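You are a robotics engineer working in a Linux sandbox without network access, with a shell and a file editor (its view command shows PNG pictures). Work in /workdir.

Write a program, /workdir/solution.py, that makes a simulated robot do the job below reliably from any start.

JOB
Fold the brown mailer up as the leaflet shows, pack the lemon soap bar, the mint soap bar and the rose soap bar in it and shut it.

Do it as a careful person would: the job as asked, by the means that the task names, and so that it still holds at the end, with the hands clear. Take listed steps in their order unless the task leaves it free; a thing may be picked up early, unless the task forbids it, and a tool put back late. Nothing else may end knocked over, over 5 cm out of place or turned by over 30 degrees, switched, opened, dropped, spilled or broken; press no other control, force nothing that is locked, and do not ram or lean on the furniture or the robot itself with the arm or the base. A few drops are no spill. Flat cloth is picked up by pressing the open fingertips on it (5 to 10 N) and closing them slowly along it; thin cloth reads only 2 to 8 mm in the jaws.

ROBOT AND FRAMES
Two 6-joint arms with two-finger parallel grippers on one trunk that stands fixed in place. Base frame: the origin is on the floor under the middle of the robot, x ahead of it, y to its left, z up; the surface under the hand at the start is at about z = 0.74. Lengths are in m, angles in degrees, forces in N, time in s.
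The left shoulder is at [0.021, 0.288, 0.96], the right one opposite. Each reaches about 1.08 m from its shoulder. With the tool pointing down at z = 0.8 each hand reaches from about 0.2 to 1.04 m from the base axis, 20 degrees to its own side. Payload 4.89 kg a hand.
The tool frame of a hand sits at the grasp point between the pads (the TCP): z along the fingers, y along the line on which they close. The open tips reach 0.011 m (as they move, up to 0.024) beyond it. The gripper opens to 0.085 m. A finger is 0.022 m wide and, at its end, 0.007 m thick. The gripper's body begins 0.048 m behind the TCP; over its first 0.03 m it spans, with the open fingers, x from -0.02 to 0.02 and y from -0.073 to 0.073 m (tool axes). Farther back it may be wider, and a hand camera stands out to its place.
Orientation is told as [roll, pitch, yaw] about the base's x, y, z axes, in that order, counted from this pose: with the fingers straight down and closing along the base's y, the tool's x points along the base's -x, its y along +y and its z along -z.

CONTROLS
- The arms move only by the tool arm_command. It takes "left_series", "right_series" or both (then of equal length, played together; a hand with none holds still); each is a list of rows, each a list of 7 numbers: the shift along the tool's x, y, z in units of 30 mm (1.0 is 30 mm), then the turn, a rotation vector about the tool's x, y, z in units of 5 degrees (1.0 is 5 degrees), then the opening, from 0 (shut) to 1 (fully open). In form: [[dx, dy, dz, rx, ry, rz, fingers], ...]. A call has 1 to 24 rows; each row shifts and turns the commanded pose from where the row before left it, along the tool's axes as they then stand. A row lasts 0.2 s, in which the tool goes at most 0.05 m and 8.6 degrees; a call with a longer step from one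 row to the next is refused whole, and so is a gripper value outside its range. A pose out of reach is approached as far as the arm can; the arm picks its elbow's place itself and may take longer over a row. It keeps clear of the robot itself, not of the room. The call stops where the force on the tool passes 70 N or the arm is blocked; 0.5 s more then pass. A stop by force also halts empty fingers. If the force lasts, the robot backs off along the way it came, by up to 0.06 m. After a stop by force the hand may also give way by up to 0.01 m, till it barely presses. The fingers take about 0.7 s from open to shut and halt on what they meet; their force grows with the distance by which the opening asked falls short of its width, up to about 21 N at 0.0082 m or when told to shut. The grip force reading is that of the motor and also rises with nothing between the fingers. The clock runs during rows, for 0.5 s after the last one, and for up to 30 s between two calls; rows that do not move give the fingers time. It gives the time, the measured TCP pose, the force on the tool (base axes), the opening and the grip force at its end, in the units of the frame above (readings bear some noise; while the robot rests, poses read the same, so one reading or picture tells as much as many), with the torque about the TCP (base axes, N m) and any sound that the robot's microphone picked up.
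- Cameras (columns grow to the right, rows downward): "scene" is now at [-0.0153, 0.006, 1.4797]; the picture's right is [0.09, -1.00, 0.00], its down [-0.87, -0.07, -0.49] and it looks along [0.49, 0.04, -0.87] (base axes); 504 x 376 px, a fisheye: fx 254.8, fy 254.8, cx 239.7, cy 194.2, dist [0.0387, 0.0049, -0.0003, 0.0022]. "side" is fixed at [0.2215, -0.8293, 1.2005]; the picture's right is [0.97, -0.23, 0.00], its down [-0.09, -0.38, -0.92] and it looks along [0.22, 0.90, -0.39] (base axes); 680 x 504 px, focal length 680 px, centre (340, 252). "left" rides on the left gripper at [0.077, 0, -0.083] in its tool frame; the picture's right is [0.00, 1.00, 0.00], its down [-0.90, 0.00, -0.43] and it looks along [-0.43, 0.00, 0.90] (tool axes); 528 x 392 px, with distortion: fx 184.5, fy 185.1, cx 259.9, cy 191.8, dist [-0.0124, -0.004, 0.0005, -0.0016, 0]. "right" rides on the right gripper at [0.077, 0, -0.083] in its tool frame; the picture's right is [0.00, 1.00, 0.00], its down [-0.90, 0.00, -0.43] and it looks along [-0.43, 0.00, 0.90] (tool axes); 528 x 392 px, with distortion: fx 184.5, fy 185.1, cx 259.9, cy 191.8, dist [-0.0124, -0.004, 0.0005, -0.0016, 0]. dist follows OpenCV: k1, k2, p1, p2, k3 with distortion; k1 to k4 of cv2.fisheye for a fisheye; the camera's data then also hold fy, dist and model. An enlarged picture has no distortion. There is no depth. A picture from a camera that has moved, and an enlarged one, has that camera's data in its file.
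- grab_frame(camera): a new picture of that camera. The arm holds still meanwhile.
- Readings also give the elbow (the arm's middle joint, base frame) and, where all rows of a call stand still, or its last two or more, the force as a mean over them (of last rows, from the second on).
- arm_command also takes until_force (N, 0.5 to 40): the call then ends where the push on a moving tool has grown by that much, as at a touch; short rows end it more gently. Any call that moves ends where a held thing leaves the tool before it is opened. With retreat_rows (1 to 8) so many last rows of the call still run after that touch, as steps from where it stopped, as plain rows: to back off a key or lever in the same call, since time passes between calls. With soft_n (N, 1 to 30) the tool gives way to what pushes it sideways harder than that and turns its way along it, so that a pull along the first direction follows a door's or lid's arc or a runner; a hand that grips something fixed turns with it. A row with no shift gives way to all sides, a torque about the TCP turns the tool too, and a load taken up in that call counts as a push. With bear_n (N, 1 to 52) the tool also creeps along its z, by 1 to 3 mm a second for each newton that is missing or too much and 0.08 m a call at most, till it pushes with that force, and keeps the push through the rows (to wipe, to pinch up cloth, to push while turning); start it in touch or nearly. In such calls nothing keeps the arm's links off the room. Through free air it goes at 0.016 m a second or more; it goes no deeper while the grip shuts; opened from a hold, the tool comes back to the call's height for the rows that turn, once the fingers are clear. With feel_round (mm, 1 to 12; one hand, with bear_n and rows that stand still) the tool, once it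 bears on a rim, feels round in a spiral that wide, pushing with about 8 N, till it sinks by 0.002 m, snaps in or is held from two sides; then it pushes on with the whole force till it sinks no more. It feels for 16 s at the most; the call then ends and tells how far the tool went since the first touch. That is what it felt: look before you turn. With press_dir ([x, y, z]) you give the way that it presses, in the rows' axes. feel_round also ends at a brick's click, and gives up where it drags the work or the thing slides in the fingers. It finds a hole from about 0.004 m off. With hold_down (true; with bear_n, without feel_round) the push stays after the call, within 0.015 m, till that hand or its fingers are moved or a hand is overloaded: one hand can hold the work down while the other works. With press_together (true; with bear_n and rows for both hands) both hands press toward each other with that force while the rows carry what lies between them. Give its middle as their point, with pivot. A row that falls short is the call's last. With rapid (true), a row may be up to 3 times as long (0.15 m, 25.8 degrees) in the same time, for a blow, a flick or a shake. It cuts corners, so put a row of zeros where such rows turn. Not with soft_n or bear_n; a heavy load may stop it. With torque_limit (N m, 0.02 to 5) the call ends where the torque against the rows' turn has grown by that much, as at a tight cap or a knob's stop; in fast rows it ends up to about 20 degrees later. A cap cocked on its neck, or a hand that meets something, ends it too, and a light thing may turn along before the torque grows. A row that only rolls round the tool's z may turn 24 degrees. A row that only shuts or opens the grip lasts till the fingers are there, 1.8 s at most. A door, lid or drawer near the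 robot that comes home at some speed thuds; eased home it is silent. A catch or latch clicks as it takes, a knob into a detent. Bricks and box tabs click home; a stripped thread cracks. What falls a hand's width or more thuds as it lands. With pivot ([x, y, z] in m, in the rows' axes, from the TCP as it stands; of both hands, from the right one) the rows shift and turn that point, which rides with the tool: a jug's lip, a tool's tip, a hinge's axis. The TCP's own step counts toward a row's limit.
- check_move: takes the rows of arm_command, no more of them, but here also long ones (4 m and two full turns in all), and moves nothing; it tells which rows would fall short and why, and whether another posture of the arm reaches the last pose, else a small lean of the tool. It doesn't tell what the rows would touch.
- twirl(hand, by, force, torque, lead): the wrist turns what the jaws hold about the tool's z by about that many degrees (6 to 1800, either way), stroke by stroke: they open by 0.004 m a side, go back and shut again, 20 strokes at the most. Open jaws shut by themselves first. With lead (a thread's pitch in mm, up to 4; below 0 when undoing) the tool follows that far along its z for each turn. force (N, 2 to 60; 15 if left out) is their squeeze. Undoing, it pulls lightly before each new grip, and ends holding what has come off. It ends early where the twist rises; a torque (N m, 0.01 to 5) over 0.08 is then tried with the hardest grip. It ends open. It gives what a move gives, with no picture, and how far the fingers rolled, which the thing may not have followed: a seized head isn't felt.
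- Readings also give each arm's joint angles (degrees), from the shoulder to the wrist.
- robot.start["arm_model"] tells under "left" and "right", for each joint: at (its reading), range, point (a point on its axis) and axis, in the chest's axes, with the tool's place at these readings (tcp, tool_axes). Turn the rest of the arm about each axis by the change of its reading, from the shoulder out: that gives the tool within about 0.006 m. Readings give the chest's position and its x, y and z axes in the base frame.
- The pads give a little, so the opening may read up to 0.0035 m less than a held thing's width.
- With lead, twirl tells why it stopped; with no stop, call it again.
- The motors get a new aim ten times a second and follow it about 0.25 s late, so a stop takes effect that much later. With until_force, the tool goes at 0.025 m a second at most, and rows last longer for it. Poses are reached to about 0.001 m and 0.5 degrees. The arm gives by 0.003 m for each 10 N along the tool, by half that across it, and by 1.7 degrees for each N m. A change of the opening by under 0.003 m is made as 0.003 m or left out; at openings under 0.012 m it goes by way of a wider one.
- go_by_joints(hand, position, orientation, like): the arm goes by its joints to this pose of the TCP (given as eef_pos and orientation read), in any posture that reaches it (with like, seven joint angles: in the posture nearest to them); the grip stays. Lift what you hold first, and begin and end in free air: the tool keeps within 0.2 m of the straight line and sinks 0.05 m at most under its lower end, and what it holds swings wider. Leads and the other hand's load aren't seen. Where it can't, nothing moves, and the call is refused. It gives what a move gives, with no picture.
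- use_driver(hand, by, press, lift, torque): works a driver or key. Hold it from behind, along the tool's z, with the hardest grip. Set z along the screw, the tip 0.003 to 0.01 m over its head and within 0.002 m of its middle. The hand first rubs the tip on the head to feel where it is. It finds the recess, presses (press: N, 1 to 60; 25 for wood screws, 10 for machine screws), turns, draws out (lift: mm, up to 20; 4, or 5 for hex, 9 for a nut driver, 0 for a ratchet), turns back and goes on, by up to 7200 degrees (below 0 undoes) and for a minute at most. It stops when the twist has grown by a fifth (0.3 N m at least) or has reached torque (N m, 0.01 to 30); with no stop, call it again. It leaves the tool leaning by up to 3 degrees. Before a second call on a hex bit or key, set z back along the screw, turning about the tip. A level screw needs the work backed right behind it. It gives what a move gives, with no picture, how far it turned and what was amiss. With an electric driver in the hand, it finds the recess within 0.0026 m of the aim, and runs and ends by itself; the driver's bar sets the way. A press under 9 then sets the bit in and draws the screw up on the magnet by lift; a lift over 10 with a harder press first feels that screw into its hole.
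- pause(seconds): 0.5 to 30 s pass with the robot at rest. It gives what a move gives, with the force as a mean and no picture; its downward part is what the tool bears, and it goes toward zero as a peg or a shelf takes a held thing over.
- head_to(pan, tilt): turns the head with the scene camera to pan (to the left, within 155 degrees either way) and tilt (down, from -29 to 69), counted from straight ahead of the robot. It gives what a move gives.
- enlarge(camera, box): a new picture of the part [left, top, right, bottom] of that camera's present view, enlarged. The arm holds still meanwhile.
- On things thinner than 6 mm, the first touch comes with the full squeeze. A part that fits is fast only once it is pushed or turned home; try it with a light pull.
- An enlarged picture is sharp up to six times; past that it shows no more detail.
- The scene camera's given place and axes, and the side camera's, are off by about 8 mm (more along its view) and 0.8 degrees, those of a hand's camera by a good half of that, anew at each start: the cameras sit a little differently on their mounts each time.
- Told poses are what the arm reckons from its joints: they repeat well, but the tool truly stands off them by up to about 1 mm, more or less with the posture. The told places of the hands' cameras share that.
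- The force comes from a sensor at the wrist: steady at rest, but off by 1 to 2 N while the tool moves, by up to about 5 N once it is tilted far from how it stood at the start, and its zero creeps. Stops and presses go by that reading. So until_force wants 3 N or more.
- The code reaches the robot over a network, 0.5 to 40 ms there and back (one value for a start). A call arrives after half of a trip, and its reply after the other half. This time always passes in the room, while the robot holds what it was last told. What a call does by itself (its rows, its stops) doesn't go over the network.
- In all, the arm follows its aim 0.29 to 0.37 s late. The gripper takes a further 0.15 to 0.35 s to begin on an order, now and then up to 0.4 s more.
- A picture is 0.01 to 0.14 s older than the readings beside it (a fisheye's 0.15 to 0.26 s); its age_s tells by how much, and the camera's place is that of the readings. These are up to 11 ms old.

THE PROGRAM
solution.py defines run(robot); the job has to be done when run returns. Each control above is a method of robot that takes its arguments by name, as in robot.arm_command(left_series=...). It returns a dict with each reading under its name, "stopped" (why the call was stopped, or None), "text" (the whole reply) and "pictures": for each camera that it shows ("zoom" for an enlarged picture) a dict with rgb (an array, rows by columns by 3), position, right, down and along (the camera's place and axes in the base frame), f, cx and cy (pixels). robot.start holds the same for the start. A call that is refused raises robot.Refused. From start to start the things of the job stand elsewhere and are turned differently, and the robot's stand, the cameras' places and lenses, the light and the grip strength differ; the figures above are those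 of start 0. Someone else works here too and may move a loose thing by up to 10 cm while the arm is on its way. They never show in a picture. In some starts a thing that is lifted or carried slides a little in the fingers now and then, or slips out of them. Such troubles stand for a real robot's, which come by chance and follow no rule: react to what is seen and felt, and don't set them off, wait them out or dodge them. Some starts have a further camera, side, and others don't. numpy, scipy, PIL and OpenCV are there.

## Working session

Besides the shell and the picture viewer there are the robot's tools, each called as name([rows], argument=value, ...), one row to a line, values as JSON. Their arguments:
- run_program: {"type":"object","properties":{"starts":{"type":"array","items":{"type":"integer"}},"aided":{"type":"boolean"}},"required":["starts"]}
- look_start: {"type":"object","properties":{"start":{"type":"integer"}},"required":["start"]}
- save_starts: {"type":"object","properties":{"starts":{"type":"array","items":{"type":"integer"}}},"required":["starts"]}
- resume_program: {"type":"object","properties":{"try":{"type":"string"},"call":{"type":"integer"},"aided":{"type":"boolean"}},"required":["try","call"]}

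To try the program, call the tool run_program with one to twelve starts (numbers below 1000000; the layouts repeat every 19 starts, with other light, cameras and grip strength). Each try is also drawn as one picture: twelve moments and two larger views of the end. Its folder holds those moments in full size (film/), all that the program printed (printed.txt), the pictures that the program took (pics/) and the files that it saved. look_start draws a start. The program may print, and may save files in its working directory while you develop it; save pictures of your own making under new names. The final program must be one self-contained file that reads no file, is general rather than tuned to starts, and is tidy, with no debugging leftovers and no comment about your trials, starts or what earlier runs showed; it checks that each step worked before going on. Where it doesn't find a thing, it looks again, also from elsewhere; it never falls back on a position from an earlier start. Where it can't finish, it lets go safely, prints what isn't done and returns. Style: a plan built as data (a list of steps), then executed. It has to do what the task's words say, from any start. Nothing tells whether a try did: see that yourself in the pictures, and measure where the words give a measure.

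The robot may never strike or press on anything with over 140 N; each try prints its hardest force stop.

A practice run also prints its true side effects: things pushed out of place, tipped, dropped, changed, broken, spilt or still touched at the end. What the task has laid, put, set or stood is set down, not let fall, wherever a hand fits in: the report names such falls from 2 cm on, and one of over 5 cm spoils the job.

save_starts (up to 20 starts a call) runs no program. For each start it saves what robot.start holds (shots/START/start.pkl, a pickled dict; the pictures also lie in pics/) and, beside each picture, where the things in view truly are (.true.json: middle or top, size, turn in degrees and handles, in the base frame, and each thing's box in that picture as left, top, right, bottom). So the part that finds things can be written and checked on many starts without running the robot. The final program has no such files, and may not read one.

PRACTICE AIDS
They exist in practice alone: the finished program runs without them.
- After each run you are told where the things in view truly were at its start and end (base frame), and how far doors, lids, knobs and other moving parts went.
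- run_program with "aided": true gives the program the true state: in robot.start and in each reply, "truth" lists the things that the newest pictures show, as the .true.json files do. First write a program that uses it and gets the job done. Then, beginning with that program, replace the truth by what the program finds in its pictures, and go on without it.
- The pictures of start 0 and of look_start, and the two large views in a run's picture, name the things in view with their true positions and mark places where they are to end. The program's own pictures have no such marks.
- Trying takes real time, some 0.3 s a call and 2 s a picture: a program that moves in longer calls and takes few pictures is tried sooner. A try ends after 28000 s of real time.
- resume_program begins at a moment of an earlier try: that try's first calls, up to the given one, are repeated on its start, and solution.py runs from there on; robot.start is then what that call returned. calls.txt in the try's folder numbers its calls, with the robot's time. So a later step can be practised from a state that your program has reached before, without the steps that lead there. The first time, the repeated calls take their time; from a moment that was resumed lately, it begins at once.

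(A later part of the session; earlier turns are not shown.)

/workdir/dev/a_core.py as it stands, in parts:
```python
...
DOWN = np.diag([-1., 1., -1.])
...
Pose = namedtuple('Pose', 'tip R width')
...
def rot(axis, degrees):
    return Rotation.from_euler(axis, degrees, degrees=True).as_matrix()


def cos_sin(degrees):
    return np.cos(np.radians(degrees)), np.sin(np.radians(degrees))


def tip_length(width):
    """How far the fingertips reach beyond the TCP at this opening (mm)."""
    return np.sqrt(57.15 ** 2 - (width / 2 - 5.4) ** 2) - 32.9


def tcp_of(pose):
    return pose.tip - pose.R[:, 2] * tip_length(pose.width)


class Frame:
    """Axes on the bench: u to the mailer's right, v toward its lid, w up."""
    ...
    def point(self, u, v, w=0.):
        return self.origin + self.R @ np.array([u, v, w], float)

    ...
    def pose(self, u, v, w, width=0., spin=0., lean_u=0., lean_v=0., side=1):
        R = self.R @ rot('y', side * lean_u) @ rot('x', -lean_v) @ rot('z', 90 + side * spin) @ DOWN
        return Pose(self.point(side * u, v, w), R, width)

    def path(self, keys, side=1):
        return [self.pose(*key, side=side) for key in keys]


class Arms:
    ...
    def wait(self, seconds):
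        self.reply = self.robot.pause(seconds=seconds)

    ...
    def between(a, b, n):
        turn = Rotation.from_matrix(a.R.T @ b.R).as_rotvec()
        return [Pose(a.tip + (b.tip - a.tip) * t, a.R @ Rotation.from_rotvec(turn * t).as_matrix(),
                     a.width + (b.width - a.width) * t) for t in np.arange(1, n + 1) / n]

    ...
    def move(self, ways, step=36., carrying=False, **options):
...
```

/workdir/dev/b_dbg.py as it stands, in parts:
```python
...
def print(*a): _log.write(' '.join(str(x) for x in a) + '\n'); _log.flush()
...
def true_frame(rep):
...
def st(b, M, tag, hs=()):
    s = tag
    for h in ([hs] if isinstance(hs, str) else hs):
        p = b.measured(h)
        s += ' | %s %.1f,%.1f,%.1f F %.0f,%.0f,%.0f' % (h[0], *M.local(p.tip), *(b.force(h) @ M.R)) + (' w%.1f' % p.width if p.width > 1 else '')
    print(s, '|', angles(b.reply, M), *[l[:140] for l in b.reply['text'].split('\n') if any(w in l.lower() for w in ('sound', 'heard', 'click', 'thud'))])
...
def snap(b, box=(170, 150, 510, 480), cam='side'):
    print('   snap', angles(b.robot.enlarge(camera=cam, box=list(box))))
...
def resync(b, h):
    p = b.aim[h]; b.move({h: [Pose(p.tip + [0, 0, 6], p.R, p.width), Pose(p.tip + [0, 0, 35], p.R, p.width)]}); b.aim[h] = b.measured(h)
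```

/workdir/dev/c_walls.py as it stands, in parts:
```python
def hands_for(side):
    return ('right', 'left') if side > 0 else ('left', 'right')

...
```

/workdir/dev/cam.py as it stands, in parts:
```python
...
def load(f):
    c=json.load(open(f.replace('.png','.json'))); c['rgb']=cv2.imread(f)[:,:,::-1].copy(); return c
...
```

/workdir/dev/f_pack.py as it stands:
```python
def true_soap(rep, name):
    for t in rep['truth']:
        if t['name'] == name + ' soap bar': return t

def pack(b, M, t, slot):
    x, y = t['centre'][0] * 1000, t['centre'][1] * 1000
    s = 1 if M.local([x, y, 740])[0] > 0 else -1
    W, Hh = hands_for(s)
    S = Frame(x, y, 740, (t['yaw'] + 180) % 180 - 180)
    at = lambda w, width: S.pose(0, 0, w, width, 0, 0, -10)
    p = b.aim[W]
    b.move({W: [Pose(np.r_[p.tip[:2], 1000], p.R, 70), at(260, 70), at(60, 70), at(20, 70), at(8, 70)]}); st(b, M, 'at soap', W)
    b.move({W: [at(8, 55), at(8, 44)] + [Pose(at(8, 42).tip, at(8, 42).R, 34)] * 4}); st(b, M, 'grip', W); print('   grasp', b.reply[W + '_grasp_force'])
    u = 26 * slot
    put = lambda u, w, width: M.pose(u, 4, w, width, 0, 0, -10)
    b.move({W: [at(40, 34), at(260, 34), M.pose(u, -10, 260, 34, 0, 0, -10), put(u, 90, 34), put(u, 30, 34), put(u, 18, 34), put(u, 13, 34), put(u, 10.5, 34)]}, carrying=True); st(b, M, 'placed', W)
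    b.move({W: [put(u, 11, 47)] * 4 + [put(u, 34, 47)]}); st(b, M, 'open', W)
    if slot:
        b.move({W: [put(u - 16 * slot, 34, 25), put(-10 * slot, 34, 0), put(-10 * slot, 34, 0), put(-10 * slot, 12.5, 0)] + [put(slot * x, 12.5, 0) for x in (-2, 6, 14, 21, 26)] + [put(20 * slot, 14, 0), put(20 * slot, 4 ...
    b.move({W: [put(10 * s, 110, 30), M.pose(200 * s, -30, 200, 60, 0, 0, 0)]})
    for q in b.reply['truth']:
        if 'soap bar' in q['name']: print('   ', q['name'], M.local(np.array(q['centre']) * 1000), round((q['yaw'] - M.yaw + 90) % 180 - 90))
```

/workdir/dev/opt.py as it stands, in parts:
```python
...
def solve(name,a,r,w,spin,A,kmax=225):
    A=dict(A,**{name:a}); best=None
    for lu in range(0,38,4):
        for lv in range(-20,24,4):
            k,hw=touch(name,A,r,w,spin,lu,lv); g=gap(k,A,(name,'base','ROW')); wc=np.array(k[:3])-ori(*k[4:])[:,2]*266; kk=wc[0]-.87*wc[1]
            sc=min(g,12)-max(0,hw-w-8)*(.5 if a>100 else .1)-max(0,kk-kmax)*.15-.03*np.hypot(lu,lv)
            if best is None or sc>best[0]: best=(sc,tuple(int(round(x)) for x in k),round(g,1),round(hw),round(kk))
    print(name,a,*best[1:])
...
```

```bash
cd /workdir; dev/l; ls runs/045_start0/pics | tail
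```

```text
runs/045_start0
[ 477.6 -254.7  997.9] [0.2, -10.0, -27.8] ([0.474, -0.266, 0.748], 70.0)
[ 478.4 -254.6  998.2] [0.2, -10.0, -28.3] ([0.474, -0.266, 0.748], 70.0)
[ 478.3 -254.5  918.6] [0.2, -10.0, -28.3] ([0.474, -0.266, 0.748], 70.0)
[ 477.9 -254.7  858.7] [0.2, -10.0, -28.3] ([0.474, -0.266, 0.748], 70.0)
[ 478.3 -254.5  798.1] [0.2, -10.0, -28.3] ([0.474, -0.266, 0.748], 70.0)
[ 477.8 -254.   768.5] [0.2, -10.0, -28.3] ([0.474, -0.266, 0.748], 70.0)
ALL 
END 307.6
110 307.6 s grab_frame
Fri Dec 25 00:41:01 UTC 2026
143_right.json
143_right.png
```

```bash
cd /workdir; python3 - <<'E'
s=open('dev/f_pack.py').read()
s=s.replace("""at(260, 70), at(60, 70), at(20, 70), at(8, 70)]}); st(b, M, 'at soap', W)""","""at(260, 70), at(80, 70)]})
    t = true_soap(b.reply, t['name'].split()[0]); S = Frame(t['centre'][0] * 1000, t['centre'][1] * 1000, 740, (t['yaw'] + 180) % 180 - 180)
    b.move({W: [at(60, 70), at(20, 70), at(8, 70)]}); st(b, M, 'at soap', W)""")
open('dev/f_pack.py','w').write(s)
E
cat > dev/g_shut.py <<'E'
WALL_HOLD = (0, 90, 15, 0)
def wall_hold(M, s, depth=10):
    return M.path([(180, -40, 170, 0, 45, 8, 0), (112, -22, 110, *WALL_HOLD)] + [(97 + max(w - 66, 0) * .25, -22, w, *WALL_HOLD) for w in (80, 74, 70, 66, 62, 65.5 - depth)], s)
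def wall_free(M, s):
    return M.path([(98, -22, 70, *WALL_HOLD), (115, -22, 110, *WALL_HOLD), (200, -20, 170, 0, 45, 8, 0)], s)

def fold_wing(b, M, s, most=146):
    W, Hh = hands_for(s)
    go = lambda keys, **k: b.move({W: M.path(keys, s)}, **k)
    def key(a, n=38, back=None):
        c, sn = cos_sin(a)
        u, v = 82.3 + n * c + 1.35 * sn + 5.5, 53 - n * sn + 1.35 * c + np.interp(a, [0, 45, 80, 100], [12.5, 8, 7, 0])
        width = 47 if back is None else back - v
        return (u, v + width / 2, 108, width, -90, 60, 0)
    k0 = key(0)
    go([(200, 0, 190, 47, 0, 10, 0), (190, 60, 190, 47, -90, 35, 0), (165, k0[1] + 12, 135, 47, -90, 60, 0), (k0[0], k0[1] + 10, *k0[2:])]); st(b, M, 'behind', W)
    for part in ([key(a) for a in (0, 15, 30, 45)], [key(a) for a in (60, 75, 90, 100)], [key(112, 40, 58), key(124, 40, 56)], [key(135, 40, 55), key(most, 40, 55)] + [key(most, 40, 55)] * 2):
        go(part, step=10); st(b, M, 'wing', W)
    b.wait(12); st(b, M, 'dwell', W)
    go([key(130, 40, 57), key(112, 40, 59), key(100), key(85), key(70), (150, 50, 125, 47, -90, 60, 0), (190, 40, 190, 30, -60, 30, 0), (200, -20, 180, 0, 0, 10, 0)]); st(b, M, 'free')

def corner(lid, flap, s=36, lean=0, gap=0, u=15):
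    """key for the open jaws astride of the lid's front corner"""
    apex = np.array([52.7, 64.15]) + 99.7 * np.array([-cos_sin(lid)[1], cos_sin(lid)[0]])
    c, n = cos_sin(lid + flap)
    across = np.array([cos_sin(lean)[0], cos_sin(lean)[1]])
    front = apex + s * np.array([-n, c]) + 1.35 * np.array([c, n]) + across * np.interp(lid + flap - lean, [0, 45, 80, 100], [12.5, 8, 7, 0])
    normal = np.array(cos_sin(lid))
    width = ((apex - front) @ normal + 1.35) / (across @ normal) + gap if gap is not None else 45
    mid = front + across * width / 2
    return (u, mid[0], mid[1], width, 90, 0, -lean)

def shut(b, M, s):
    W, Hh = hands_for(s)
    go = lambda keys, **k: b.move({W: M.path(keys, s)}, **k)
    k0 = corner(0, 0, 40, gap=None)
    go([(190, 0, 230, 45, 60, 0, 0), (150, k0[1] + 12, 240, 45, 90, 0, 0), (15, k0[1] + 12, 235, 45, 90, 0, 0), (15, k0[1] + 8, *k0[2:])]); st(b, M, 'behind', W)
    for fs in ((0, 15, 30), (40, 50), (60, 70), (80, 90)):
        go([corner(0, f, 40, gap=None) for f in fs], step=10); st(b, M, 'flap %d' % fs[-1], W)
    go([corner(0, 100, 40, gap=3), corner(0, 112, 38, gap=0)], step=6); st(b, M, 'flap', W)
    for ls in ((7, 14), (21, 28), (35, 42), (49, 55), (60, 65)):
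        go([corner(l, 112, np.interp(l, [0, 65], [38, 30]), l * .3) for l in ls], step=10); st(b, M, 'lid %d' % ls[-1], W)
E
cat > dev/x.py <<'E'
def main(b):
    M = true_frame(b.reply); st(b, M, 'start')
    T = {n: true_soap(b.reply, n) or true_soap(b.robot.start, n) for n in ('mint', 'rose')}
    T['rose'] = T['rose'] or dict(name='rose soap bar', centre=[.59, -.301], yaw=-170)
    for n, slot in (('mint', 1), ('rose', 0)): pack(b, M, T[n], slot)
    print('PACKED', b.reply['clock'])
    for s in (1, -1):
        W, Hh = hands_for(s); M = true_frame(b.reply)
        b.move({Hh: wall_hold(M, -s)}); st(b, M, 'hold', Hh)
        fold_wing(b, M, s)
        if s == 1: b.move({Hh: wall_free(M, -s)})
    print('WINGS', b.reply['clock']); snap(b, (150, 100, 500, 430))
E
dev/mk
```

```text
(no output)
```

resume_program(try="044_start0", call=103, aided=true)

```text
start 0: the program ran to its end; ended at 410 s after 33 calls; force stops 0; side effects: parcel right roll is still touched; picture: runs/046_start0/film.png
truly, at the start (base frame, m): brown mailer middle [0.353, -0.044, 0.741], turned -96.0 degrees; lemon soap bar middle [0.58, 0.125, 0.748], turned -33.0 degrees; brown mailer inside top [0.357, -0.044, 0.743], turned -96.0 degrees; mint soap bar middle [0.478, -0.254, 0.748], turned 62.0 degrees; rose soap bar middle [0.59, -0.301, 0.748], turned -170.0 degrees; filter housing middle [0.565, -0.503, 0.789], turned -90.0 degrees; blue button middle [0.52, 0.23, 0.747], turned -90.0 degrees; red ringed valve middle [0.45, 0.23, 0.774], turned -90.0 degrees; brown mailer left lid wing middle [0.528, 0.044, 0.741], turned to 0.0 degrees (shut 90.0, open 0.0); filter housing middle [0.475, -0.503, 0.789], turned -90.0 degrees; brown mailer left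 back ear middle [0.446, 0.06, 0.741], turned to 0.0 degrees (shut 90.0, open 0.0); red button middle [0.52, 0.288, 0.747], turned -90.0 degrees; blue ringed valve middle [0.45, 0.288, 0.774], turned -90.0 degrees; brown mailer left inner wall middle [0.373, 0.149, 0.741], turned to -0.0 degrees (shut 90.0, open 0.0); brown mailer left wall top middle [0.37, 0.115, 0.741], turned to -0.0 degrees (shut 90.0, open 0.0); brown mailer left outer wall middle [0.366, 0.081, 0.741], turned to -0.0 degrees (shut 90.0, open 0.0)
truly, at the end (base frame, m): brown mailer middle [0.358, -0.045, 0.741], turned -96.0 degrees; lemon soap bar middle [0.37, 0.012, 0.752], turned -100.0 degrees; brown mailer inside top [0.362, -0.046, 0.743], turned -96.0 degrees; mint soap bar middle [0.358, -0.106, 0.751], turned 88.0 degrees; rose soap bar middle [0.362, -0.047, 0.751], turned -96.0 degrees; brown mailer right wall top middle [0.349, -0.134, 0.805], turned to 89.0 degrees (shut 90.0, open 0.0); brown mailer right outer wall middle [0.348, -0.138, 0.773], turned to 90.4 degrees (shut 90.0, open 0.0); brown mailer right inner wall middle [0.349, -0.131, 0.774], turned to 90.4 degrees (shut 90.0, open 0.0); brown mailer right lid wing middle [0.378, -0.132, 0.855], turned to 85.0 degrees (shut 90.0, open 0.0); brown mailer front wall middle [0.306, -0.04, 0.773], turned to 89.5 degrees (shut 90.0, open 0.0); brown mailer lid middle [0.41, -0.051, 0.854], turned to -0.9 degrees (shut 90.0, open 0.0); brown mailer back wall middle [0.409, -0.051, 0.773], turned to 90.0 degrees (shut 90.0, open 0.0); brown mailer left lid wing middle [0.395, 0.035, 0.855], turned to 85.0 degrees (shut 90.0, open 0.0); brown mailer tuck flap middle [0.411, -0.051, 0.932], turned to -1.0 degrees (shut 90.0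, open 0.0); brown mailer left wall top middle [0.367, 0.044, 0.805], turned to 90.6 degrees (shut 90.0, open 0.0); brown mailer left inner wall middle [0.366, 0.041, 0.774], turned to 88.7 degrees (shut 90.0, open 0.0)
truly, parts that move: brown mailer left lid wing turns from 90 (shut) to 0 (open) degrees: 0 at the start, 0 to 145.3 on the way, 85 at the end; brown mailer left back ear turns from 90 (shut) to 0 (open) degrees: 0 at the start, 0 to 90 on the way, 89.4 at the end; brown mailer left inner wall turns from 90 (shut) to 0 (open) degrees: -0 at the start, -0 to 88.7 on the way, 88.7 at the end; brown mailer left wall top turns from 90 (shut) to 0 (open) degrees: -0 at the start, -0 to 90.8 on the way, 90.6 at the end; brown mailer left outer wall turns from 90 (shut) to 0 (open) degrees: -0 at the start, -0 to 90.4 on the way, 89.6 at the end; brown mailer right lid wing turns from 90 (shut) to 0 (open) degrees: 0.3 at the start, 0.3 to 144.8 on the way, 85 at the end; brown mailer right outer wall turns from 90 (shut) to 0 (open) degrees: 89.6 at the start, 89.6 to 90.4 on the way, 90.4 at the end; brown mailer right inner wall turns from 90 (shut) to 0 (open) degrees: 89.9 at the start, 89.9 to 90.4 on the way, 90.4 at the end
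```

```bash
cd /workdir; dev/l; dev/m
```

```text
runs/046_start0
start | BW=89 LFE=89 LIW=88 LOW=90 LWT=91 M0.0,0.0/0.0 RIW=90 ROW=90 RWT=89
at soap | r 206.5,139.4,5.7 F 0,0,-0 w69.9 | 
grip | r 206.9,139.5,7.0 F 0,-1,-1 w42.1 | 
   grasp 16.8
placed | r 25.4,4.4,11.1 F 1,-0,-1 w42.1 | FW=89 LBE=89
open | r 25.4,4.7,33.4 F 1,0,-1 w47.1 | 
pushed | r 19.2,4.7,39.5 F 1,-0,-2 | 
    lemon soap bar [-55.8   6.   11. ] -4
    mint soap bar [56.6  7.4 11. ] 4
    rose soap bar [230.  259.2   8. ] -74
at soap | r 230.5,259.4,6.4 F 1,1,1 w69.9 | 
grip | r 230.5,259.6,7.6 F 1,1,0 w42.1 | 
   grasp 18.0
placed | r 0.1,5.8,10.6 F 1,-0,-1 w42.1 | 
open | r 0.3,5.6,33.2 F 1,0,-2 w47.1 | 
    lemon soap bar [-57.8   5.8  11. ] -4
    mint soap bar [59.7  6.7 11. ] 4
    rose soap bar [ 0.6  4.7 11. ] 0
PACKED 340.4
hold | l -96.8,-21.4,63.9 F -1,-4,23 | 
behind | r 126.8,101.2,106.5 F 3,-2,-2 w47.1 | 
wing | r 116.7,60.1,107.4 F 4,0,-2 w46.7 | M0.1,0.0/0.0/t1 RLW=30
wing | r 83.5,39.6,107.5 F 5,-1,-2 w47.1 | L=3 RLW=97
wing | r 67.6,38.5,107.3 F 5,-2,-2 w37.3 | L=1 M0.0,0.0/0.0 RLW=125
wing | r 56.5,43.6,106.8 F 5,-2,-2 w25.5 | L=-1 RLW=145
dwell | r 56.5,43.6,106.8 F 4,-2,-2 w25.3 | RLW=143
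free | L=-0 M-0.2,1.1/0.1 RLW=85 TF=-1
hold | r 97.0,-20.7,63.8 F 5,-5,29 | M-0.0,0.1/0.1
behind | l -127.2,100.8,107.1 F -2,3,-3 w46.7 | 
wing | l -117.4,59.2,107.1 F -3,4,-3 w46.5 | L=4 LLW=32 M-0.1,0.0/0.6
wing | l -84.5,39.4,107.7 F -4,3,-4 w46.7 | L=3 LLW=99
wing | l -68.5,38.1,107.4 F -3,1,-3 w36.8 | L=1 LLW=125
wing | l -56.8,42.5,107.3 F -4,1,-3 w26.0 | L=-1 LLW=145
dwell | l -56.8,42.6,107.3 F -3,1,-3 w26.0 | LLW=143 M-0.8,1.3/-0.0
free | LLW=85
WINGS 410.4
   snap 
ALL BW=89 FW=89 L=-1 LBE=89 LFE=89 LIW=88 LLW=85 LOW=90 LWT=91 RIW=90 RLW=85 ROW=90 RWT=89 TF=-1
END 410.4
136 410.4 s enlarge
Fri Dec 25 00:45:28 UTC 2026
```

```bash
cd /workdir; cat >> dev/g_shut.py <<'E'
    def push(l, width, lean=20, r=66, down=0):
        c, n = cos_sin(l)
        p = np.array([52.7, 64.15]) + r * np.array([-n, c]) + (1.35 - down) * np.array([c, n]) - np.array(cos_sin(lean)) * width / 2
        return (15, p[0], p[1], width, 90, 0, -lean)
    go([push(66, 52), push(68, 62), push(71, 70)], step=10); st(b, M, 'push', W)
    for l, d in ((78, 0), (85, 0), (90, 0), (90, 3)):
        go([push(l, 70, down=d)] * 2, step=6); st(b, M, 'push %d' % l, W)
    b.wait(12); st(b, M, 'dwell', W)
    go([push(88, 70), push(80, 70), push(60, 70)], step=10); st(b, M, 'off', W)
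    b.wait(3); st(b, M, 'rest')
    go([(100, -30, 200, 70, 45, 0, 0), (200, -30, 200, 70, 0, 0, 0)])
E
cat > dev/x.py <<'E'
def main(b):
    M = true_frame(b.reply); st(b, M, 'start')
    resync(b, 'right'); b.move({'right': wall_hold(M, 1)[2:]}); st(b, M, 'hold', 'right')
    shut(b, M, -1)
    b.move({'right': wall_free(M, 1)}); b.wait(10); st(b, M, 'end')
    snap(b, (150, 100, 500, 430)); snap(b, (170, 110, 370, 260), 'scene')
E
dev/mk
```

```text
(no output)
```

resume_program(try="046_start0", call=135, aided=true)

```text
start 0: the program ran to its end; ended at 472 s after 27 calls; force stops 0; side effects: none; picture: runs/047_start0/film.png
truly, at the start (base frame, m): brown mailer middle [0.353, -0.044, 0.741], turned -96.0 degrees; lemon soap bar middle [0.58, 0.125, 0.748], turned -33.0 degrees; brown mailer inside top [0.357, -0.044, 0.743], turned -96.0 degrees; mint soap bar middle [0.478, -0.254, 0.748], turned 62.0 degrees; rose soap bar middle [0.59, -0.301, 0.748], turned -170.0 degrees; filter housing middle [0.565, -0.503, 0.789], turned -90.0 degrees; blue button middle [0.52, 0.23, 0.747], turned -90.0 degrees; red ringed valve middle [0.45, 0.23, 0.774], turned -90.0 degrees; brown mailer left lid wing middle [0.528, 0.044, 0.741], turned to 0.0 degrees (shut 90.0, open 0.0); filter housing middle [0.475, -0.503, 0.789], turned -90.0 degrees; brown mailer left back ear middle [0.446, 0.06, 0.741], turned to 0.0 degrees (shut 90.0, open 0.0); red button middle [0.52, 0.288, 0.747], turned -90.0 degrees; blue ringed valve middle [0.45, 0.288, 0.774], turned -90.0 degrees; brown mailer left inner wall middle [0.373, 0.149, 0.741], turned to -0.0 degrees (shut 90.0, open 0.0); brown mailer left wall top middle [0.37, 0.115, 0.741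], turned to -0.0 degrees (shut 90.0, open 0.0); brown mailer left outer wall middle [0.366, 0.081, 0.741], turned to -0.0 degrees (shut 90.0, open 0.0)
truly, at the end (base frame, m): brown mailer middle [0.358, -0.045, 0.741], turned -96.0 degrees; lemon soap bar middle [0.37, 0.013, 0.751], turned -99.0 degrees; brown mailer inside top [0.362, -0.045, 0.743], turned -96.0 degrees; mint soap bar middle [0.359, -0.104, 0.751], turned 87.0 degrees; rose soap bar middle [0.363, -0.046, 0.751], turned -96.0 degrees; brown mailer right lid wing middle [0.346, -0.127, 0.813], turned to 88.3 degrees (shut 90.0, open 0.0); brown mailer right wall top middle [0.35, -0.134, 0.804], turned to 93.0 degrees (shut 90.0, open 0.0); brown mailer left lid wing middle [0.362, 0.038, 0.813], turned to 88.3 degrees (shut 90.0, open 0.0); brown mailer left wall top middle [0.367, 0.045, 0.805], turned to 90.0 degrees (shut 90.0, open 0.0); brown mailer right outer wall middle [0.349, -0.138, 0.773], turned to 89.6 degrees (shut 90.0, open 0.0); brown mailer right inner wall middle [0.35, -0.131, 0.773], turned to 86.3 degrees (shut 90.0, open 0.0); brown mailer left outer wall middle [0.367, 0.049, 0.773], turned to 89.6 degrees (shut 90.0, open 0.0); brown mailer left front ear middle [0.339, 0.048, 0.771], turned to 89.5 degrees (shut 90.0, open 0.0); brown mailer tuck flap middle [0.302, -0.039, 0.874], turned to 5.7 degrees (shut 90.0, open 0.0); brown mailer left inner wall middle [0.367, 0.041, 0.774], turned to 89.4 degrees (shut 90.0, open 0.0); brown mailer left back ear middle [0.395, 0.042, 0.771], turned to 89.5 degrees (shut 90.0, open 0.0)
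truly, parts that move: brown mailer left lid wing turns from 90 (shut) to 0 (open) degrees: 0 at the start, 0 to 145.3 on the way, 88.3 at the end; brown mailer left back ear turns from 90 (shut) to 0 (open) degrees: 0 at the start, 0 to 90 on the way, 89.5 at the end; brown mailer left inner wall turns from 90 (shut) to 0 (open) degrees: -0 at the start, -0 to 89.4 on the way, 89.4 at the end; brown mailer left wall top turns from 90 (shut) to 0 (open) degrees: -0 at the start, -0 to 90.8 on the way, 90 at the end; brown mailer left outer wall turns from 90 (shut) to 0 (open) degrees: -0 at the start, -0 to 90.4 on the way, 89.6 at the end; brown mailer right lid wing turns from 90 (shut) to 0 (open) degrees: 0.3 at the start, 0.3 to 144.8 on the way, 88.3 at the end; brown mailer right outer wall turns from 90 (shut) to 0 (open) degrees: 89.6 at the start, 89.6 to 90.4 on the way, 89.6 at the end; brown mailer right inner wall turns from 90 (shut) to 0 (open) degrees: 89.9 at the start, 86.2 to 90.4 on the way, 86.3 at the end
```

```bash
cd /workdir; dev/l; dev/m
```

```text
runs/047_start0
start | BW=90 FW=90 LIW=89 LLW=85 LWT=91 M0.0,0.0/0.0 RIW=90 RLW=85 ROW=90 RWT=89 TF=-1
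hold | r 96.6,-21.8,64.0 F 4,-5,25 | 
behind | l -13.7,96.3,203.9 F -1,0,-0 w44.9 | 
flap 30 | l -14.4,65.3,199.7 F -1,1,-0 w44.9 | L=7 M-0.3,0.3/0.5 TF=4
flap 50 | l -14.7,52.8,191.0 F 1,1,0 w44.9 | BW=91 L=10 LBE=90 TF=9
flap 70 | l -14.3,45.1,180.2 F 0,2,2 w44.9 | L=15 TF=11
flap 90 | l -14.4,38.7,166.6 F -1,2,4 w44.9 | L=21 TF=8
flap | l -14.0,36.0,153.3 F -0,3,5 w36.3 | L=24 TF=0
lid 14 | l -14.8,15.6,143.6 F 0,1,3 w39.6 | L=32 LLW=87 RIW=86 RLW=88 RWT=94 TF=16
lid 28 | l -14.8,-0.0,129.8 F 1,3,1 w37.3 | L=48 LLW=88 RLW=89 TF=6
lid 42 | l -14.6,-11.8,114.1 F -0,2,1 w36.8 | L=61
lid 55 | l -14.7,-19.0,98.4 F 0,2,1 w40.0 | L=73 LFE=89
lid 65 | l -15.5,-21.6,84.4 F 0,2,1 w42.8 | L=83 TF=6
push | l -14.8,-42.6,76.1 F 1,1,2 w70.4 | L=88 LLW=89 TF=12
push 78 | l -15.0,-45.4,68.7 F 1,1,2 w71.3 | TF=23
push 85 | l -15.0,-47.1,61.4 F -0,-0,3 w72.0 | FW=91 TF=32
push 90 | l -14.9,-48.2,56.6 F 0,-2,6 w73.6 | TF=36
push 90 | l -15.0,-48.4,56.2 F -1,-2,11 w74.3 | 
dwell | l -15.1,-48.1,56.0 F -1,-1,11 w74.3 | 
   ( stopped in row 4 (left hand): the held thing left the tool;  )
off | l -15.5,-37.0,86.2 F 1,-0,-0 w69.9 | L=83 RWT=93 TF=12
rest | 
end | LOW=90 TF=6
   snap 
   snap 
ALL BW=91 FW=91 L=83 LBE=90 LFE=89 LIW=89 LLW=89 LOW=90 LWT=91 RIW=86 RLW=89 ROW=90 RWT=93 TF=6
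END 472.0
162 472.0 s enlarge
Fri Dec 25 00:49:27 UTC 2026
```

```bash
cd /workdir; python3 - <<'E'
import pickle, numpy as np
s=pickle.load(open('shots/0/start.pkl','rb'))
print([k for k in s])
for h in ('left','right'):
    m=s['arm_model'][h]
    print(h, {k:v for k,v in m.items() if k!='joints'} if isinstance(m,dict) else '')
    for j in (m['joints'] if 'joints' in m else m): print('  ',j)
for k in range(0,19,3):
    s=pickle.load(open('shots/%d/start.pkl'%k,'rb')); print(k, s['chest position'], s['chest axes'][0], s['left_joint angles'], s['right_joint angles'], s['head pan, tilt'])
E
```

```text
['stopped', 'text', 'clock', 'left_eef_pos', 'left_orientation', 'left_force', 'left_torque', 'left_grip_width', 'left_grasp_force', 'left_joint angles', 'left_elbow', 'right_eef_pos', 'right_orientation', 'right_force', 'right_torque', 'right_grip_width', 'right_grasp_force', 'right_joint angles', 'right_elbow', 'chest position', 'chest axes', 'head pan, tilt', 'pictures', 'arm_model']
left {'at': [16.53, 10.07, 0.0, 99.21, 109.3, 89.99, 16.58], 'range': [[-170.0, 170.0], [-95.0, 112.0], [0.0, 0.0], [2.0, 164.0], [-66.0, 273.0], [-170.0, 170.0], [-175.0, 175.0]], 'point': [[0.06, 0.42, 0.0], [0.0207, 0.2877, 0.0], [0.0207, 0.2877, 0.0], [0.1293, 0.3921, 0.4185], [0.484, 0.2869, 0.289], [0.4478, 0.1651, 0.289], [0.5437, 0.1366, 0.189]], 'axis': [[0.0, 0.0, -1.0], [0.2845, 0.9587, 0.0], [0.0, 0.0, 0.0], [0.2845, 0.9587, 0.0], [-0.2845, -0.9587, 0.0], [0.9587, -0.2845, 0.0004], [-0.0003, 0.0003, 1.0]], 'slides': [False, False, False, False, False, False, False], 'tcp': [0.5438, 0.1366, 0.047], 'tool_axes': [[-1.0, -0.0008, -0.0003], [-0.0008, 1.0, -0.0003], [0.0003, -0.0003, -1.0]]}
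   at
   range
   point
   axis
   slides
   tcp
   tool_axes
right {'at': [-7.16, 4.17, 0.0, 103.6, 107.86, 89.99, -7.19], 'range': [[-170.0, 170.0], [-95.0, 112.0], [0.0, 0.0], [2.0, 164.0], [-66.0, 273.0], [-170.0, 170.0], [-175.0, 175.0]], 'point': [[0.06, -0.42, 0.0], [0.0772, -0.2831, 0.0], [0.0772, -0.2831, 0.0], [0.0915, -0.4169, 0.4239], [0.4619, -0.4634, 0.3042], [0.4777, -0.3374, 0.3042], [0.5771, -0.3499, 0.2044]], 'axis': [[0.0, 0.0, 1.0], [0.1246, 0.9922, 0.0], [0.0, 0.0, 0.0], [0.1246, 0.9922, 0.0], [-0.1246, -0.9922, 0.0], [-0.9922, 0.1246, -0.0015], [0.0015, 0.0001, -1.0]], 'slides': [False, False, False, False, False, False, False], 'tcp': [0.5773, -0.3499, 0.0623], 'tool_axes': [[-1.0, -0.0005, -0.0015], [-0.0005, 1.0, 0.0001], [0.0015, 0.0001, -1.0]]}
   at
   range
   point
   axis
   slides
   tcp
   tool_axes
0 [-0.0003, -0.0001, 0.96] [1.0, 0.0004, 0.0] [16.5, 10.1, 0.0, 99.2, 109.3, 90.0, 16.6] [-7.2, 4.2, 0.0, 103.6, 107.9, 90.0, -7.2] [4.9, 60.7]
3 [-0.0, -0.0002, 0.9598] [1.0, 0.0004, 0.0] [24.6, 17.2, 0.0, 83.9, 101.1, 90.0, 24.7] [-23.4, 0.4, 0.0, 110.4, 110.9, 89.9, -23.5] [-22.9, 55.6]
6 [-0.0002, 0.0, 0.96] [1.0, 0.0, 0.0] [15.4, 7.1, 0.0, 95.3, 102.4, 90.0, 15.4] [-10.6, 11.2, 0.0, 96.5, 107.7, 90.0, -10.6] [3.1, 55.8]
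9 [-0.0002, -0.0001, 0.9599] [1.0, 0.0, 0.0] [9.7, 13.6, 0.0, 87.5, 101.1, 90.0, 9.7] [0.4, 12.5, 0.0, 100.0, 112.5, 90.0, 0.4] [-25.8, 56.3]
12 [0.0, -0.0, 0.96] [1.0, 0.0, 0.0] [12.3, 20.4, 0.0, 84.5, 104.9, 90.0, 12.3] [-0.3, 16.2, 0.0, 87.4, 103.7, 90.0, -0.3] [2.3, 60.5]
15 [-0.0, 0.0001, 0.96] [1.0, 0.0, 0.0] [-6.9, -3.7, 0.0, 103.5, 99.8, 90.0, -6.9] [2.2, 20.9, 0.0, 83.1, 104.1, 90.0, 2.2] [10.2, 58.3]
18 [-0.0, 0.0, 0.9598] [1.0, 0.0, 0.0] [-20.4, -0.1, 0.0, 113.2, 113.1, 90.0, -20.4] [17.9, 9.9, 0.0, 92.3, 102.1, 90.0, 18.0] [-9.7, 57.9]
```

```bash
cd /workdir; cat > dev/ik.py <<'E'
import pickle, numpy as np, sys
from scipy.spatial.transform import Rotation as Rot
exec(open('/workdir/dev/a_core.py').read())
AM = pickle.load(open('/workdir/shots/0/start.pkl', 'rb'))['arm_model']
IDX = [0, 1, 3, 4, 5, 6]
def fk(hand, q):
    m = AM[hand]; R = np.eye(3); t = np.zeros(3); P, A = [], []
    for i, a in zip(IDX, q):
        p, ax = np.array(m['point'][i]) * 1000 + [0, 0, 960], np.array(m['axis'][i])
        P.append(R @ p + t); A.append(R @ ax)
        Ri = Rot.from_rotvec(ax * np.radians(a - m['at'][i])).as_matrix()
        t = R @ (p - Ri @ p) + t; R = R @ Ri
    return R @ (np.array(m['tcp']) * 1000 + [0, 0, 960]) + t, R @ np.array(m['tool_axes']).T, np.array(P), np.array(A)
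def ik(hand, pose, q):
    q = np.array(q, float); goal = tcp_of(pose)
    for _ in range(60):
        p, R, P, A = fk(hand, q)
        e = np.r_[(goal - p) / 300, Rot.from_matrix(pose.R @ R.T).as_rotvec()]
        if np.abs(e).max() < 1e-4: break
        J = np.vstack([np.cross(A, p - P).T / 300, A.T])
        q += np.degrees(np.clip(J.T @ np.linalg.solve(J @ J.T + 1e-5 * np.eye(6), e), -.2, .2))
    return q, np.abs(e).max()
def home(hand): return [AM[hand]['at'][i] for i in IDX]
def trace(hand, poses, q=None, show=True):
    q = home(hand) if q is None else q; out = []
    p, R, _, _ = fk(hand, q); a = Pose(p + R[:, 2] * tip_length(poses[0].width), R, poses[0].width)
    for b in poses:
        for c in Arms.between(a, b, 5): q, err = ik(hand, c, q)
        a = b; P = fk(hand, q)[2]; wc = tcp_of(b) - b.R[:, 2] * 242
        out.append((q.copy(), np.hypot(*(wc[:2] - P[0][:2]))))
        if show: print(np.round(q), 'd=%.0f' % out[-1][1], 'wc', np.round(wc), 'w1', np.round(P[3]), '' if err < 1e-3 else 'FAIL')
    return out
E
cat > /tmp/t.py <<'E'
exec(open('/workdir/dev/ik.py').read())
np.set_printoptions(suppress=True, linewidth=160)
def flap_pose(M, s, f, tilt, dist=30, u=56):
    Rf = rot('x', f)
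    R = Rf @ rot('y', s * (90 - tilt)) @ rot('z', 90 - s * 90) @ DOWN
    return Pose(M.point(*(np.array([s * u, 52.7, 163.9]) + Rf @ [0, 0, dist])), M.R @ R, 3)
for x, y, yaw, tilt in ((355, -45, -96, 15), (355, 0, -90, 15), (420, 0, -90, 15), (420, 0, -90, 30), (420, 0, -90, 0)):
  M = Frame(x, y, 740, yaw)
  for s, h in ((1, 'right'), (-1, 'left'))[:1 + (y != 0)]:
    print(x, y, yaw, tilt, h)
    trace(h, [M.pose(190, 60, 230, 40, -90, 35, 0, s)] + [flap_pose(M, s, f, tilt) for f in (0, 30, 60, 85, 112)])
E
python3 /tmp/t.py
```

```text
355 -45 -96 15 right
[-20. -24. 136. 103.  56.  74.] d=320 wc [ 379. -391. 1187.] w1 [ 244. -478. 1203.] 
[-14.  -0. 149. 120.  17.  61.] d=320 wc [ 375. -362. 1003.] w1 [ 258. -463. 1050.] 
[-16.   4. 160. 154.  13.  49.] d=273 wc [ 326. -357.  990.] w1 [ 196. -452. 1007.] 
[-18.  39. 166. 215.   8.  39.] d=239 wc [ 290. -353.  953.] w1 [ 157. -444.  937.] 
[-19.  68. 153. 282.   3.  66.] d=227 wc [ 277. -352.  913.] w1 [ 190. -456.  825.] 
[-18.  51. 135. 349.   6. 141.] d=234 wc [ 284. -352.  867.] w1 [ 334. -503.  836.] 
355 -45 -96 15 left
[ -0.  -7. 126. 114.  55.  82.] d=412 wc [ 450.  288. 1187.] w1 [ 350.  415. 1194.] 
[  4.  16. 138. 145.  15.  81.] d=412 wc [ 440.  261. 1003.] w1 [ 350.  394. 1017.] 
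[  3.  26. 145. 192.  14.  81.] d=365 wc [391. 266. 990.] w1 [305. 398. 954.] 
[  3.  45. 143. 242.  13.  83.] d=331 wc [355. 270. 953.] w1 [302. 400. 873.] 
[  3.  56. 135. 275.  12.  89.] d=319 wc [342. 271. 913.] w1 [338. 399. 813.] 
[  3.  61. 124. 301.  12.  95.] d=325 wc [349. 270. 867.] w1 [401. 395. 778.] 
355 0 -90 15 right
[ -9. -16. 132. 110.  56.  79.] d=364 wc [ 415. -342. 1187.] w1 [ 297. -451. 1198.] 
[ -5.   9. 144. 137.  16.  73.] d=364 wc [ 408. -313. 1003.] w1 [ 302. -432. 1031.] 
[ -5.  19. 154. 183.  13.  69.] d=317 wc [ 358. -313.  990.] w1 [ 248. -430.  972.] 
[ -6.  46. 153. 242.  10.  73.] d=283 wc [ 322. -313.  953.] w1 [ 236. -432.  885.] 
[ -6.  59. 142. 283.   9.  86.] d=271 wc [ 309. -313.  913.] w1 [ 280. -438.  814.] 
[ -6.  60. 130. 316.  10. 104.] d=277 wc [ 316. -313.  867.] w1 [ 361. -446.  786.] 
420 0 -90 15 right
[ -8.  -5. 124. 113.  55.  81.] d=427 wc [ 480. -342. 1187.] w1 [ 364. -454. 1196.] 
[ -4.  16. 135. 137.  15.  76.] d=426 wc [ 473. -313. 1003.] w1 [ 367. -433. 1027.] 
[ -4.  24. 144. 182.  13.  74.] d=379 wc [ 423. -313.  990.] w1 [ 317. -432.  965.] 
[ -5.  43. 143. 234.  11.  77.] d=344 wc [ 387. -313.  953.] w1 [ 309. -434.  879.] 
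[ -5.  55. 133. 271.  10.  87.] d=332 wc [ 374. -313.  913.] w1 [ 350. -438.  813.] 
[ -5.  60. 121. 302.  11. 100.] d=338 wc [ 381. -313.  867.] w1 [ 423. -444.  782.] 
420 0 -90 30 right
[ -8.  -5. 124. 113.  55.  81.] d=427 wc [ 480. -342. 1187.] w1 [ 364. -454. 1196.] 
[ -0.  10. 132. 142.  30.  90.] d=434 wc [ 473. -286. 1067.] w1 [ 373. -413. 1067.] 
[ -0.  17. 145. 192.  30.  90.] d=357 wc [ 391. -286. 1045.] w1 [ 304. -413.  995.] 
[ -0.  40. 148. 247.  30.  90.] d=303 wc [ 331. -286.  985.] w1 [ 281. -413.  899.] 
[ -0.  57. 140. 282.  30.  90.] d=284 wc [ 310. -286.  918.] w1 [ 301. -413.  819.] 
[ -0.  66. 127. 305.  30.  90.] d=294 wc [ 322. -286.  843.] w1 [ 359. -414.  750.] 
420 0 -90 0 right
[ -8.  -5. 124. 113.  55.  81.] d=427 wc [ 480. -342. 1187.] w1 [ 364. -454. 1196.] 
[ -5.  24. 120.  54.   5.   0.] d=424 wc [ 473. -322.  934.] w1 [ 461. -449. 1034.] 
[ -5.  23. 123.  55.   5. -30.] d=410 wc [ 458. -322.  930.] w1 [ 446. -449. 1030.] 
[ -5.  23. 125.  58.   5. -60.] d=399 wc [ 447. -322.  919.] w1 [ 435. -449. 1019.] 
[ -5.  25. 126.  60.   5. -85.] d=395 wc [ 443. -322.  907.] w1 [ 431. -449. 1007.] 
[  -5.   27.  125.   62.    5. -112.] d=397 wc [ 445. -322.  893.] w1 [ 433. -449.  993.] 
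```

```bash
cd /workdir; python3 - <<'E'
s=open('dev/g_shut.py').read()
i=s.index('def shut(')
j=s.index("    def push(l, width")
s=s[:i]+'''def clamp(lid, flap, width, along=20, u=-20):
    apex = np.array([52.7, 64.15]) + 99.7 * np.array([-cos_sin(lid)[1], cos_sin(lid)[0]])
    c, n = cos_sin(lid + flap)
    return (u, *(apex + along * np.array([-n, c])), width, 90, 0, -(lid + flap))

def fold_flap(b, M, s):
    W, Hh = hands_for(s)
    go = lambda keys, **k: b.move({W: M.path(keys, s)}, **k)
    go([(190, 0, 230, 45, 60, 0, 0), (120, 50, 250, 45, 90, 0, 0), clamp(0, 0, 45, 85), clamp(0, 0, 45, 40), clamp(0, 0, 40), clamp(0, 0, 15)] + [clamp(0, 0, 0)] * 3); st(b, M, 'clamp', W)
    for part in (((-3, 12), (-6, 25), (-9, 38)), ((-13, 52), (-17, 66), (-21, 79))):
        go([clamp(l, f, 0) for l, f in part], step=14); st(b, M, 'bend', W)
    b.wait(10); st(b, M, 'dwell', W)
    go([clamp(l, f, 0) for l, f in ((-14, 68), (-7, 56), (-2, 45))], step=14); st(b, M, 'back', W)
    go([clamp(-2, 45, 30)] * 3 + [clamp(-2, 45, 30, 80)]); st(b, M, 'free', W)

def shut(b, M, s):
    W, Hh = hands_for(s)
    go = lambda keys, **k: b.move({W: M.path(keys, s)}, **k)
    k0 = corner(-8, 35, 48, gap=None)
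    go([(-5, 10, 262, 45, 90, 0, -15), (15, k0[1], 240, 45, 90, 0, 0), k0]); st(b, M, 'behind', W)
    for fs in (((-2, 45), (4, 54)), ((8, 63), (10, 75)), ((10, 83), (10, 90))):
        go([corner(l, f, 48, gap=None) for l, f in fs], step=10); st(b, M, 'flap %d' % fs[-1][1], W)
    go([corner(9, 101, 45, gap=3), corner(9, 112, 42, 3, gap=0)], step=6); st(b, M, 'flap', W)
    for ls in ((15, 21, 28), (35, 42), (49, 55), (60, 65)):
        go([corner(l, 112, np.interp(l, [9, 65], [42, 30]), l * .3) for l in ls], step=10); st(b, M, 'lid %d' % ls[-1], W)
'''+s[j:]
s=s.replace("width = ((apex - front) @ normal + 1.35) / (across @ normal) + gap if gap is not None else 45","width = ((apex - front) @ normal + 1.35) / (across @ normal) + gap if gap is not None else 56")
open('dev/g_shut.py','w').write(s)
E
sed -i 's/    shut(b, M, -1)/    fold_flap(b, M, -1); shut(b, M, -1)/' dev/x.py; dev/mk
```

```text
(no output)
```

resume_program(try="046_start0", call=135, aided=true)

```text
start 0: the program ran to its end; ended at 492 s after 30 calls; force stops 0; side effects: none; picture: runs/048_start0/film.png
truly, at the start (base frame, m): brown mailer middle [0.353, -0.044, 0.741], turned -96.0 degrees; lemon soap bar middle [0.58, 0.125, 0.748], turned -33.0 degrees; brown mailer inside top [0.357, -0.044, 0.743], turned -96.0 degrees; mint soap bar middle [0.478, -0.254, 0.748], turned 62.0 degrees; rose soap bar middle [0.59, -0.301, 0.748], turned -170.0 degrees; filter housing middle [0.565, -0.503, 0.789], turned -90.0 degrees; blue button middle [0.52, 0.23, 0.747], turned -90.0 degrees; red ringed valve middle [0.45, 0.23, 0.774], turned -90.0 degrees; brown mailer left lid wing middle [0.528, 0.044, 0.741], turned to 0.0 degrees (shut 90.0, open 0.0); filter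 housing middle [0.475, -0.503, 0.789], turned -90.0 degrees; brown mailer left back ear middle [0.446, 0.06, 0.741], turned to 0.0 degrees (shut 90.0, open 0.0); red button middle [0.52, 0.288, 0.747], turned -90.0 degrees; blue ringed valve middle [0.45, 0.288, 0.774], turned -90.0 degrees; brown mailer left inner wall middle [0.373, 0.149, 0.741], turned to -0.0 degrees (shut 90.0, open 0.0); brown mailer left wall top middle [0.37, 0.115, 0.741], turned to -0.0 degrees (shut 90.0, open 0.0); brown mailer left outer wall middle [0.366, 0.081, 0.741], turned to -0.0 degrees (shut 90.0, open 0.0)
truly, at the end (base frame, m): brown mailer middle [0.36, -0.045, 0.741], turned -96.0 degrees; lemon soap bar middle [0.373, 0.012, 0.751], turned -100.0 degrees; mint soap bar middle [0.361, -0.105, 0.751], turned 86.0 degrees; rose soap bar middle [0.365, -0.046, 0.751], turned -97.0 degrees; brown mailer right lid wing middle [0.348, -0.127, 0.813], turned to 88.3 degrees (shut 90.0, open 0.0); brown mailer right wall top middle [0.35, -0.135, 0.804], turned to 93.0 degrees (shut 90.0, open 0.0); brown mailer left lid wing middle [0.366, 0.038, 0.813], turned to 88.3 degrees (shut 90.0, open 0.0); brown mailer left wall top middle [0.37, 0.045, 0.805], turned to 88.9 degrees (shut 90.0, open 0.0); brown mailer right outer wall middle [0.35, -0.138, 0.773], turned to 89.6 degrees (shut 90.0, open 0.0); brown mailer right inner wall middle [0.351, -0.131, 0.773], turned to 86.3 degrees (shut 90.0, open 0.0); brown mailer right back ear middle [0.379, -0.137, 0.771], turned to 89.9 degrees (shut 90.0, open 0.0); brown mailer left outer wall middle [0.371, 0.048, 0.773], turned to 89.6 degrees (shut 90.0, open 0.0); brown mailer left inner wall middle [0.37, 0.041, 0.774],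 turned to 90.4 degrees (shut 90.0, open 0.0); brown mailer tuck flap middle [0.303, -0.038, 0.848], turned to 59.5 degrees (shut 90.0, open 0.0); brown mailer lid middle [0.369, -0.046, 0.832], turned to 55.5 degrees (shut 90.0, open 0.0); red ringed valve middle [0.45, 0.23, 0.774], turned -90.0 degrees
truly, parts that move: brown mailer left lid wing turns from 90 (shut) to 0 (open) degrees: 0 at the start, 0 to 88.9 on the way, 88.3 at the end; brown mailer left back ear turns from 90 (shut) to 0 (open) degrees: 0 at the start, 0 to 0 on the way, 0 at the end; brown mailer left inner wall turns from 90 (shut) to 0 (open) degrees: -0 at the start, -0 to 90.4 on the way, 90.4 at the end; brown mailer left wall top turns from 90 (shut) to 0 (open) degrees: -0 at the start, -0 to 90.6 on the way, 88.9 at the end; brown mailer left outer wall turns from 90 (shut) to 0 (open) degrees: -0 at the start, -0 to 89.6 on the way, 89.6 at the end; brown mailer right wall top turns from 90 (shut) to 0 (open) degrees: 89 at the start, 88.9 to 94.2 on the way, 93 at the end; brown mailer right outer wall turns from 90 (shut) to 0 (open) degrees: 90.4 at the start, 89.6 to 90.4 on the way, 89.6 at the end; brown mailer right inner wall turns from 90 (shut) to 0 (open) degrees: 90.4 at the start, 86.2 to 90.4 on the way, 86.3 at the end
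```

```bash
cd /workdir; dev/l; dev/m
```

```text
runs/048_start0
start | BW=90 FW=90 LLW=85 LWT=91 M0.0,0.0/0.0 RBE=90 RIW=90 RLW=85 ROW=90 RWT=89 TF=-1
hold | r 96.5,-22.8,64.0 F 4,-5,25 | 
clamp | l 20.6,51.4,182.8 F 1,-0,-3 w3.2 | M-0.3,0.3/0.5
bend | l 21.0,57.1,180.5 F 1,-0,-1 w3.2 | BW=88 L=-4 TF=34
bend | l 21.1,69.4,170.8 F 1,1,2 w2.8 | BW=85 L=-11 M-0.5,2.4/-0.4 TF=73
dwell | l 20.9,69.5,170.7 F 1,1,2 w2.8 | 
back | l 20.6,41.3,178.4 F 1,3,-2 w2.8 | BW=90 L=1 TF=42
free | l 20.9,0.8,221.9 F 1,3,-1 w29.9 | TF=36
behind | l -14.2,82.5,206.1 F -0,0,-0 w55.9 | 
flap 54 | l -14.2,40.7,190.2 F -1,-0,0 w55.7 | BW=91 L=7 TF=44
flap 75 | l -13.9,19.9,168.4 F 0,0,2 w55.9 | L=14 TF=66
flap 90 | l -14.1,14.9,156.2 F 1,0,4 w56.4 | L=16 TF=79
flap | l -14.1,19.4,144.9 F -1,-1,4 w41.6 | L=12 TF=107
lid 28 | l -14.3,-1.1,129.5 F -0,1,5 w40.7 | L=26 RLW=86
lid 42 | l -14.3,-12.5,114.3 F -0,-1,6 w40.7 | L=39 LLW=88 RIW=86 RLW=89 RWT=94
lid 55 | l -14.7,-20.0,97.1 F 1,-2,2 w41.2 | L=56 LIW=90 TF=105
lid 65 | l -14.2,-20.6,91.6 F -3,-2,18 w46.0 | L=58 LWT=89 TF=103
push | l -14.4,-42.9,75.7 F -1,2,2 w71.3 | L=69 TF=66
push 78 | l -14.6,-45.1,67.7 F -1,1,3 w70.8 | L=76 LLW=89 TF=59
push 85 | l -14.4,-46.7,60.0 F -1,2,2 w70.8 | L=83
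push 90 | l -14.4,-47.0,56.4 F -1,0,8 w71.5 | L=86 TF=50
push 90 | l -14.4,-46.8,55.5 F -1,-0,11 w72.5 | FW=90 TF=46
dwell | l -14.4,-46.9,55.1 F -0,-0,10 w72.5 | L=86 TF=45
off | l -14.7,-37.7,86.1 F 0,-0,-2 w70.4 | L=66 TF=66
rest | 
end | L=56 LOW=90 RWT=93 TF=60
   snap LFE=90
   snap 
ALL BW=91 FW=90 L=56 LFE=90 LIW=90 LLW=89 LOW=90 LWT=89 RBE=90 RIW=86 RLW=89 ROW=90 RWT=93 TF=60
END 491.6
165 491.6 s enlarge
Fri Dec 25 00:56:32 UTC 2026
```

```bash
cd /workdir; python3 - <<'E'
s=open('dev/g_shut.py').read()
s=s.replace("corner(9, 112, 42, 3, gap=0)]","corner(9, 112, 42, 3, gap=0), corner(9, 119, 42, 3, gap=0)]").replace("corner(l, 112, np.interp","corner(l, 119, np.interp")
s=s.replace("for ls in ((15, 21, 28), (35, 42), (49, 55), (60, 65)):","for ls in ((15, 21, 28, 35, 42), (49, 55), (58, 60), (63, 65)):")
open('dev/g_shut.py','w').write(s)
s=open('dev/x.py').read()
s=s.replace("snap(b, (150, 100, 500, 430))","print([(t['name'][13:], t['now']) for t in b.reply['truth'] if 'now' in t]); snap(b, (150, 100, 500, 430))")
open('dev/x.py','w').write(s)
E
dev/mk
```

```text
(no output)
```

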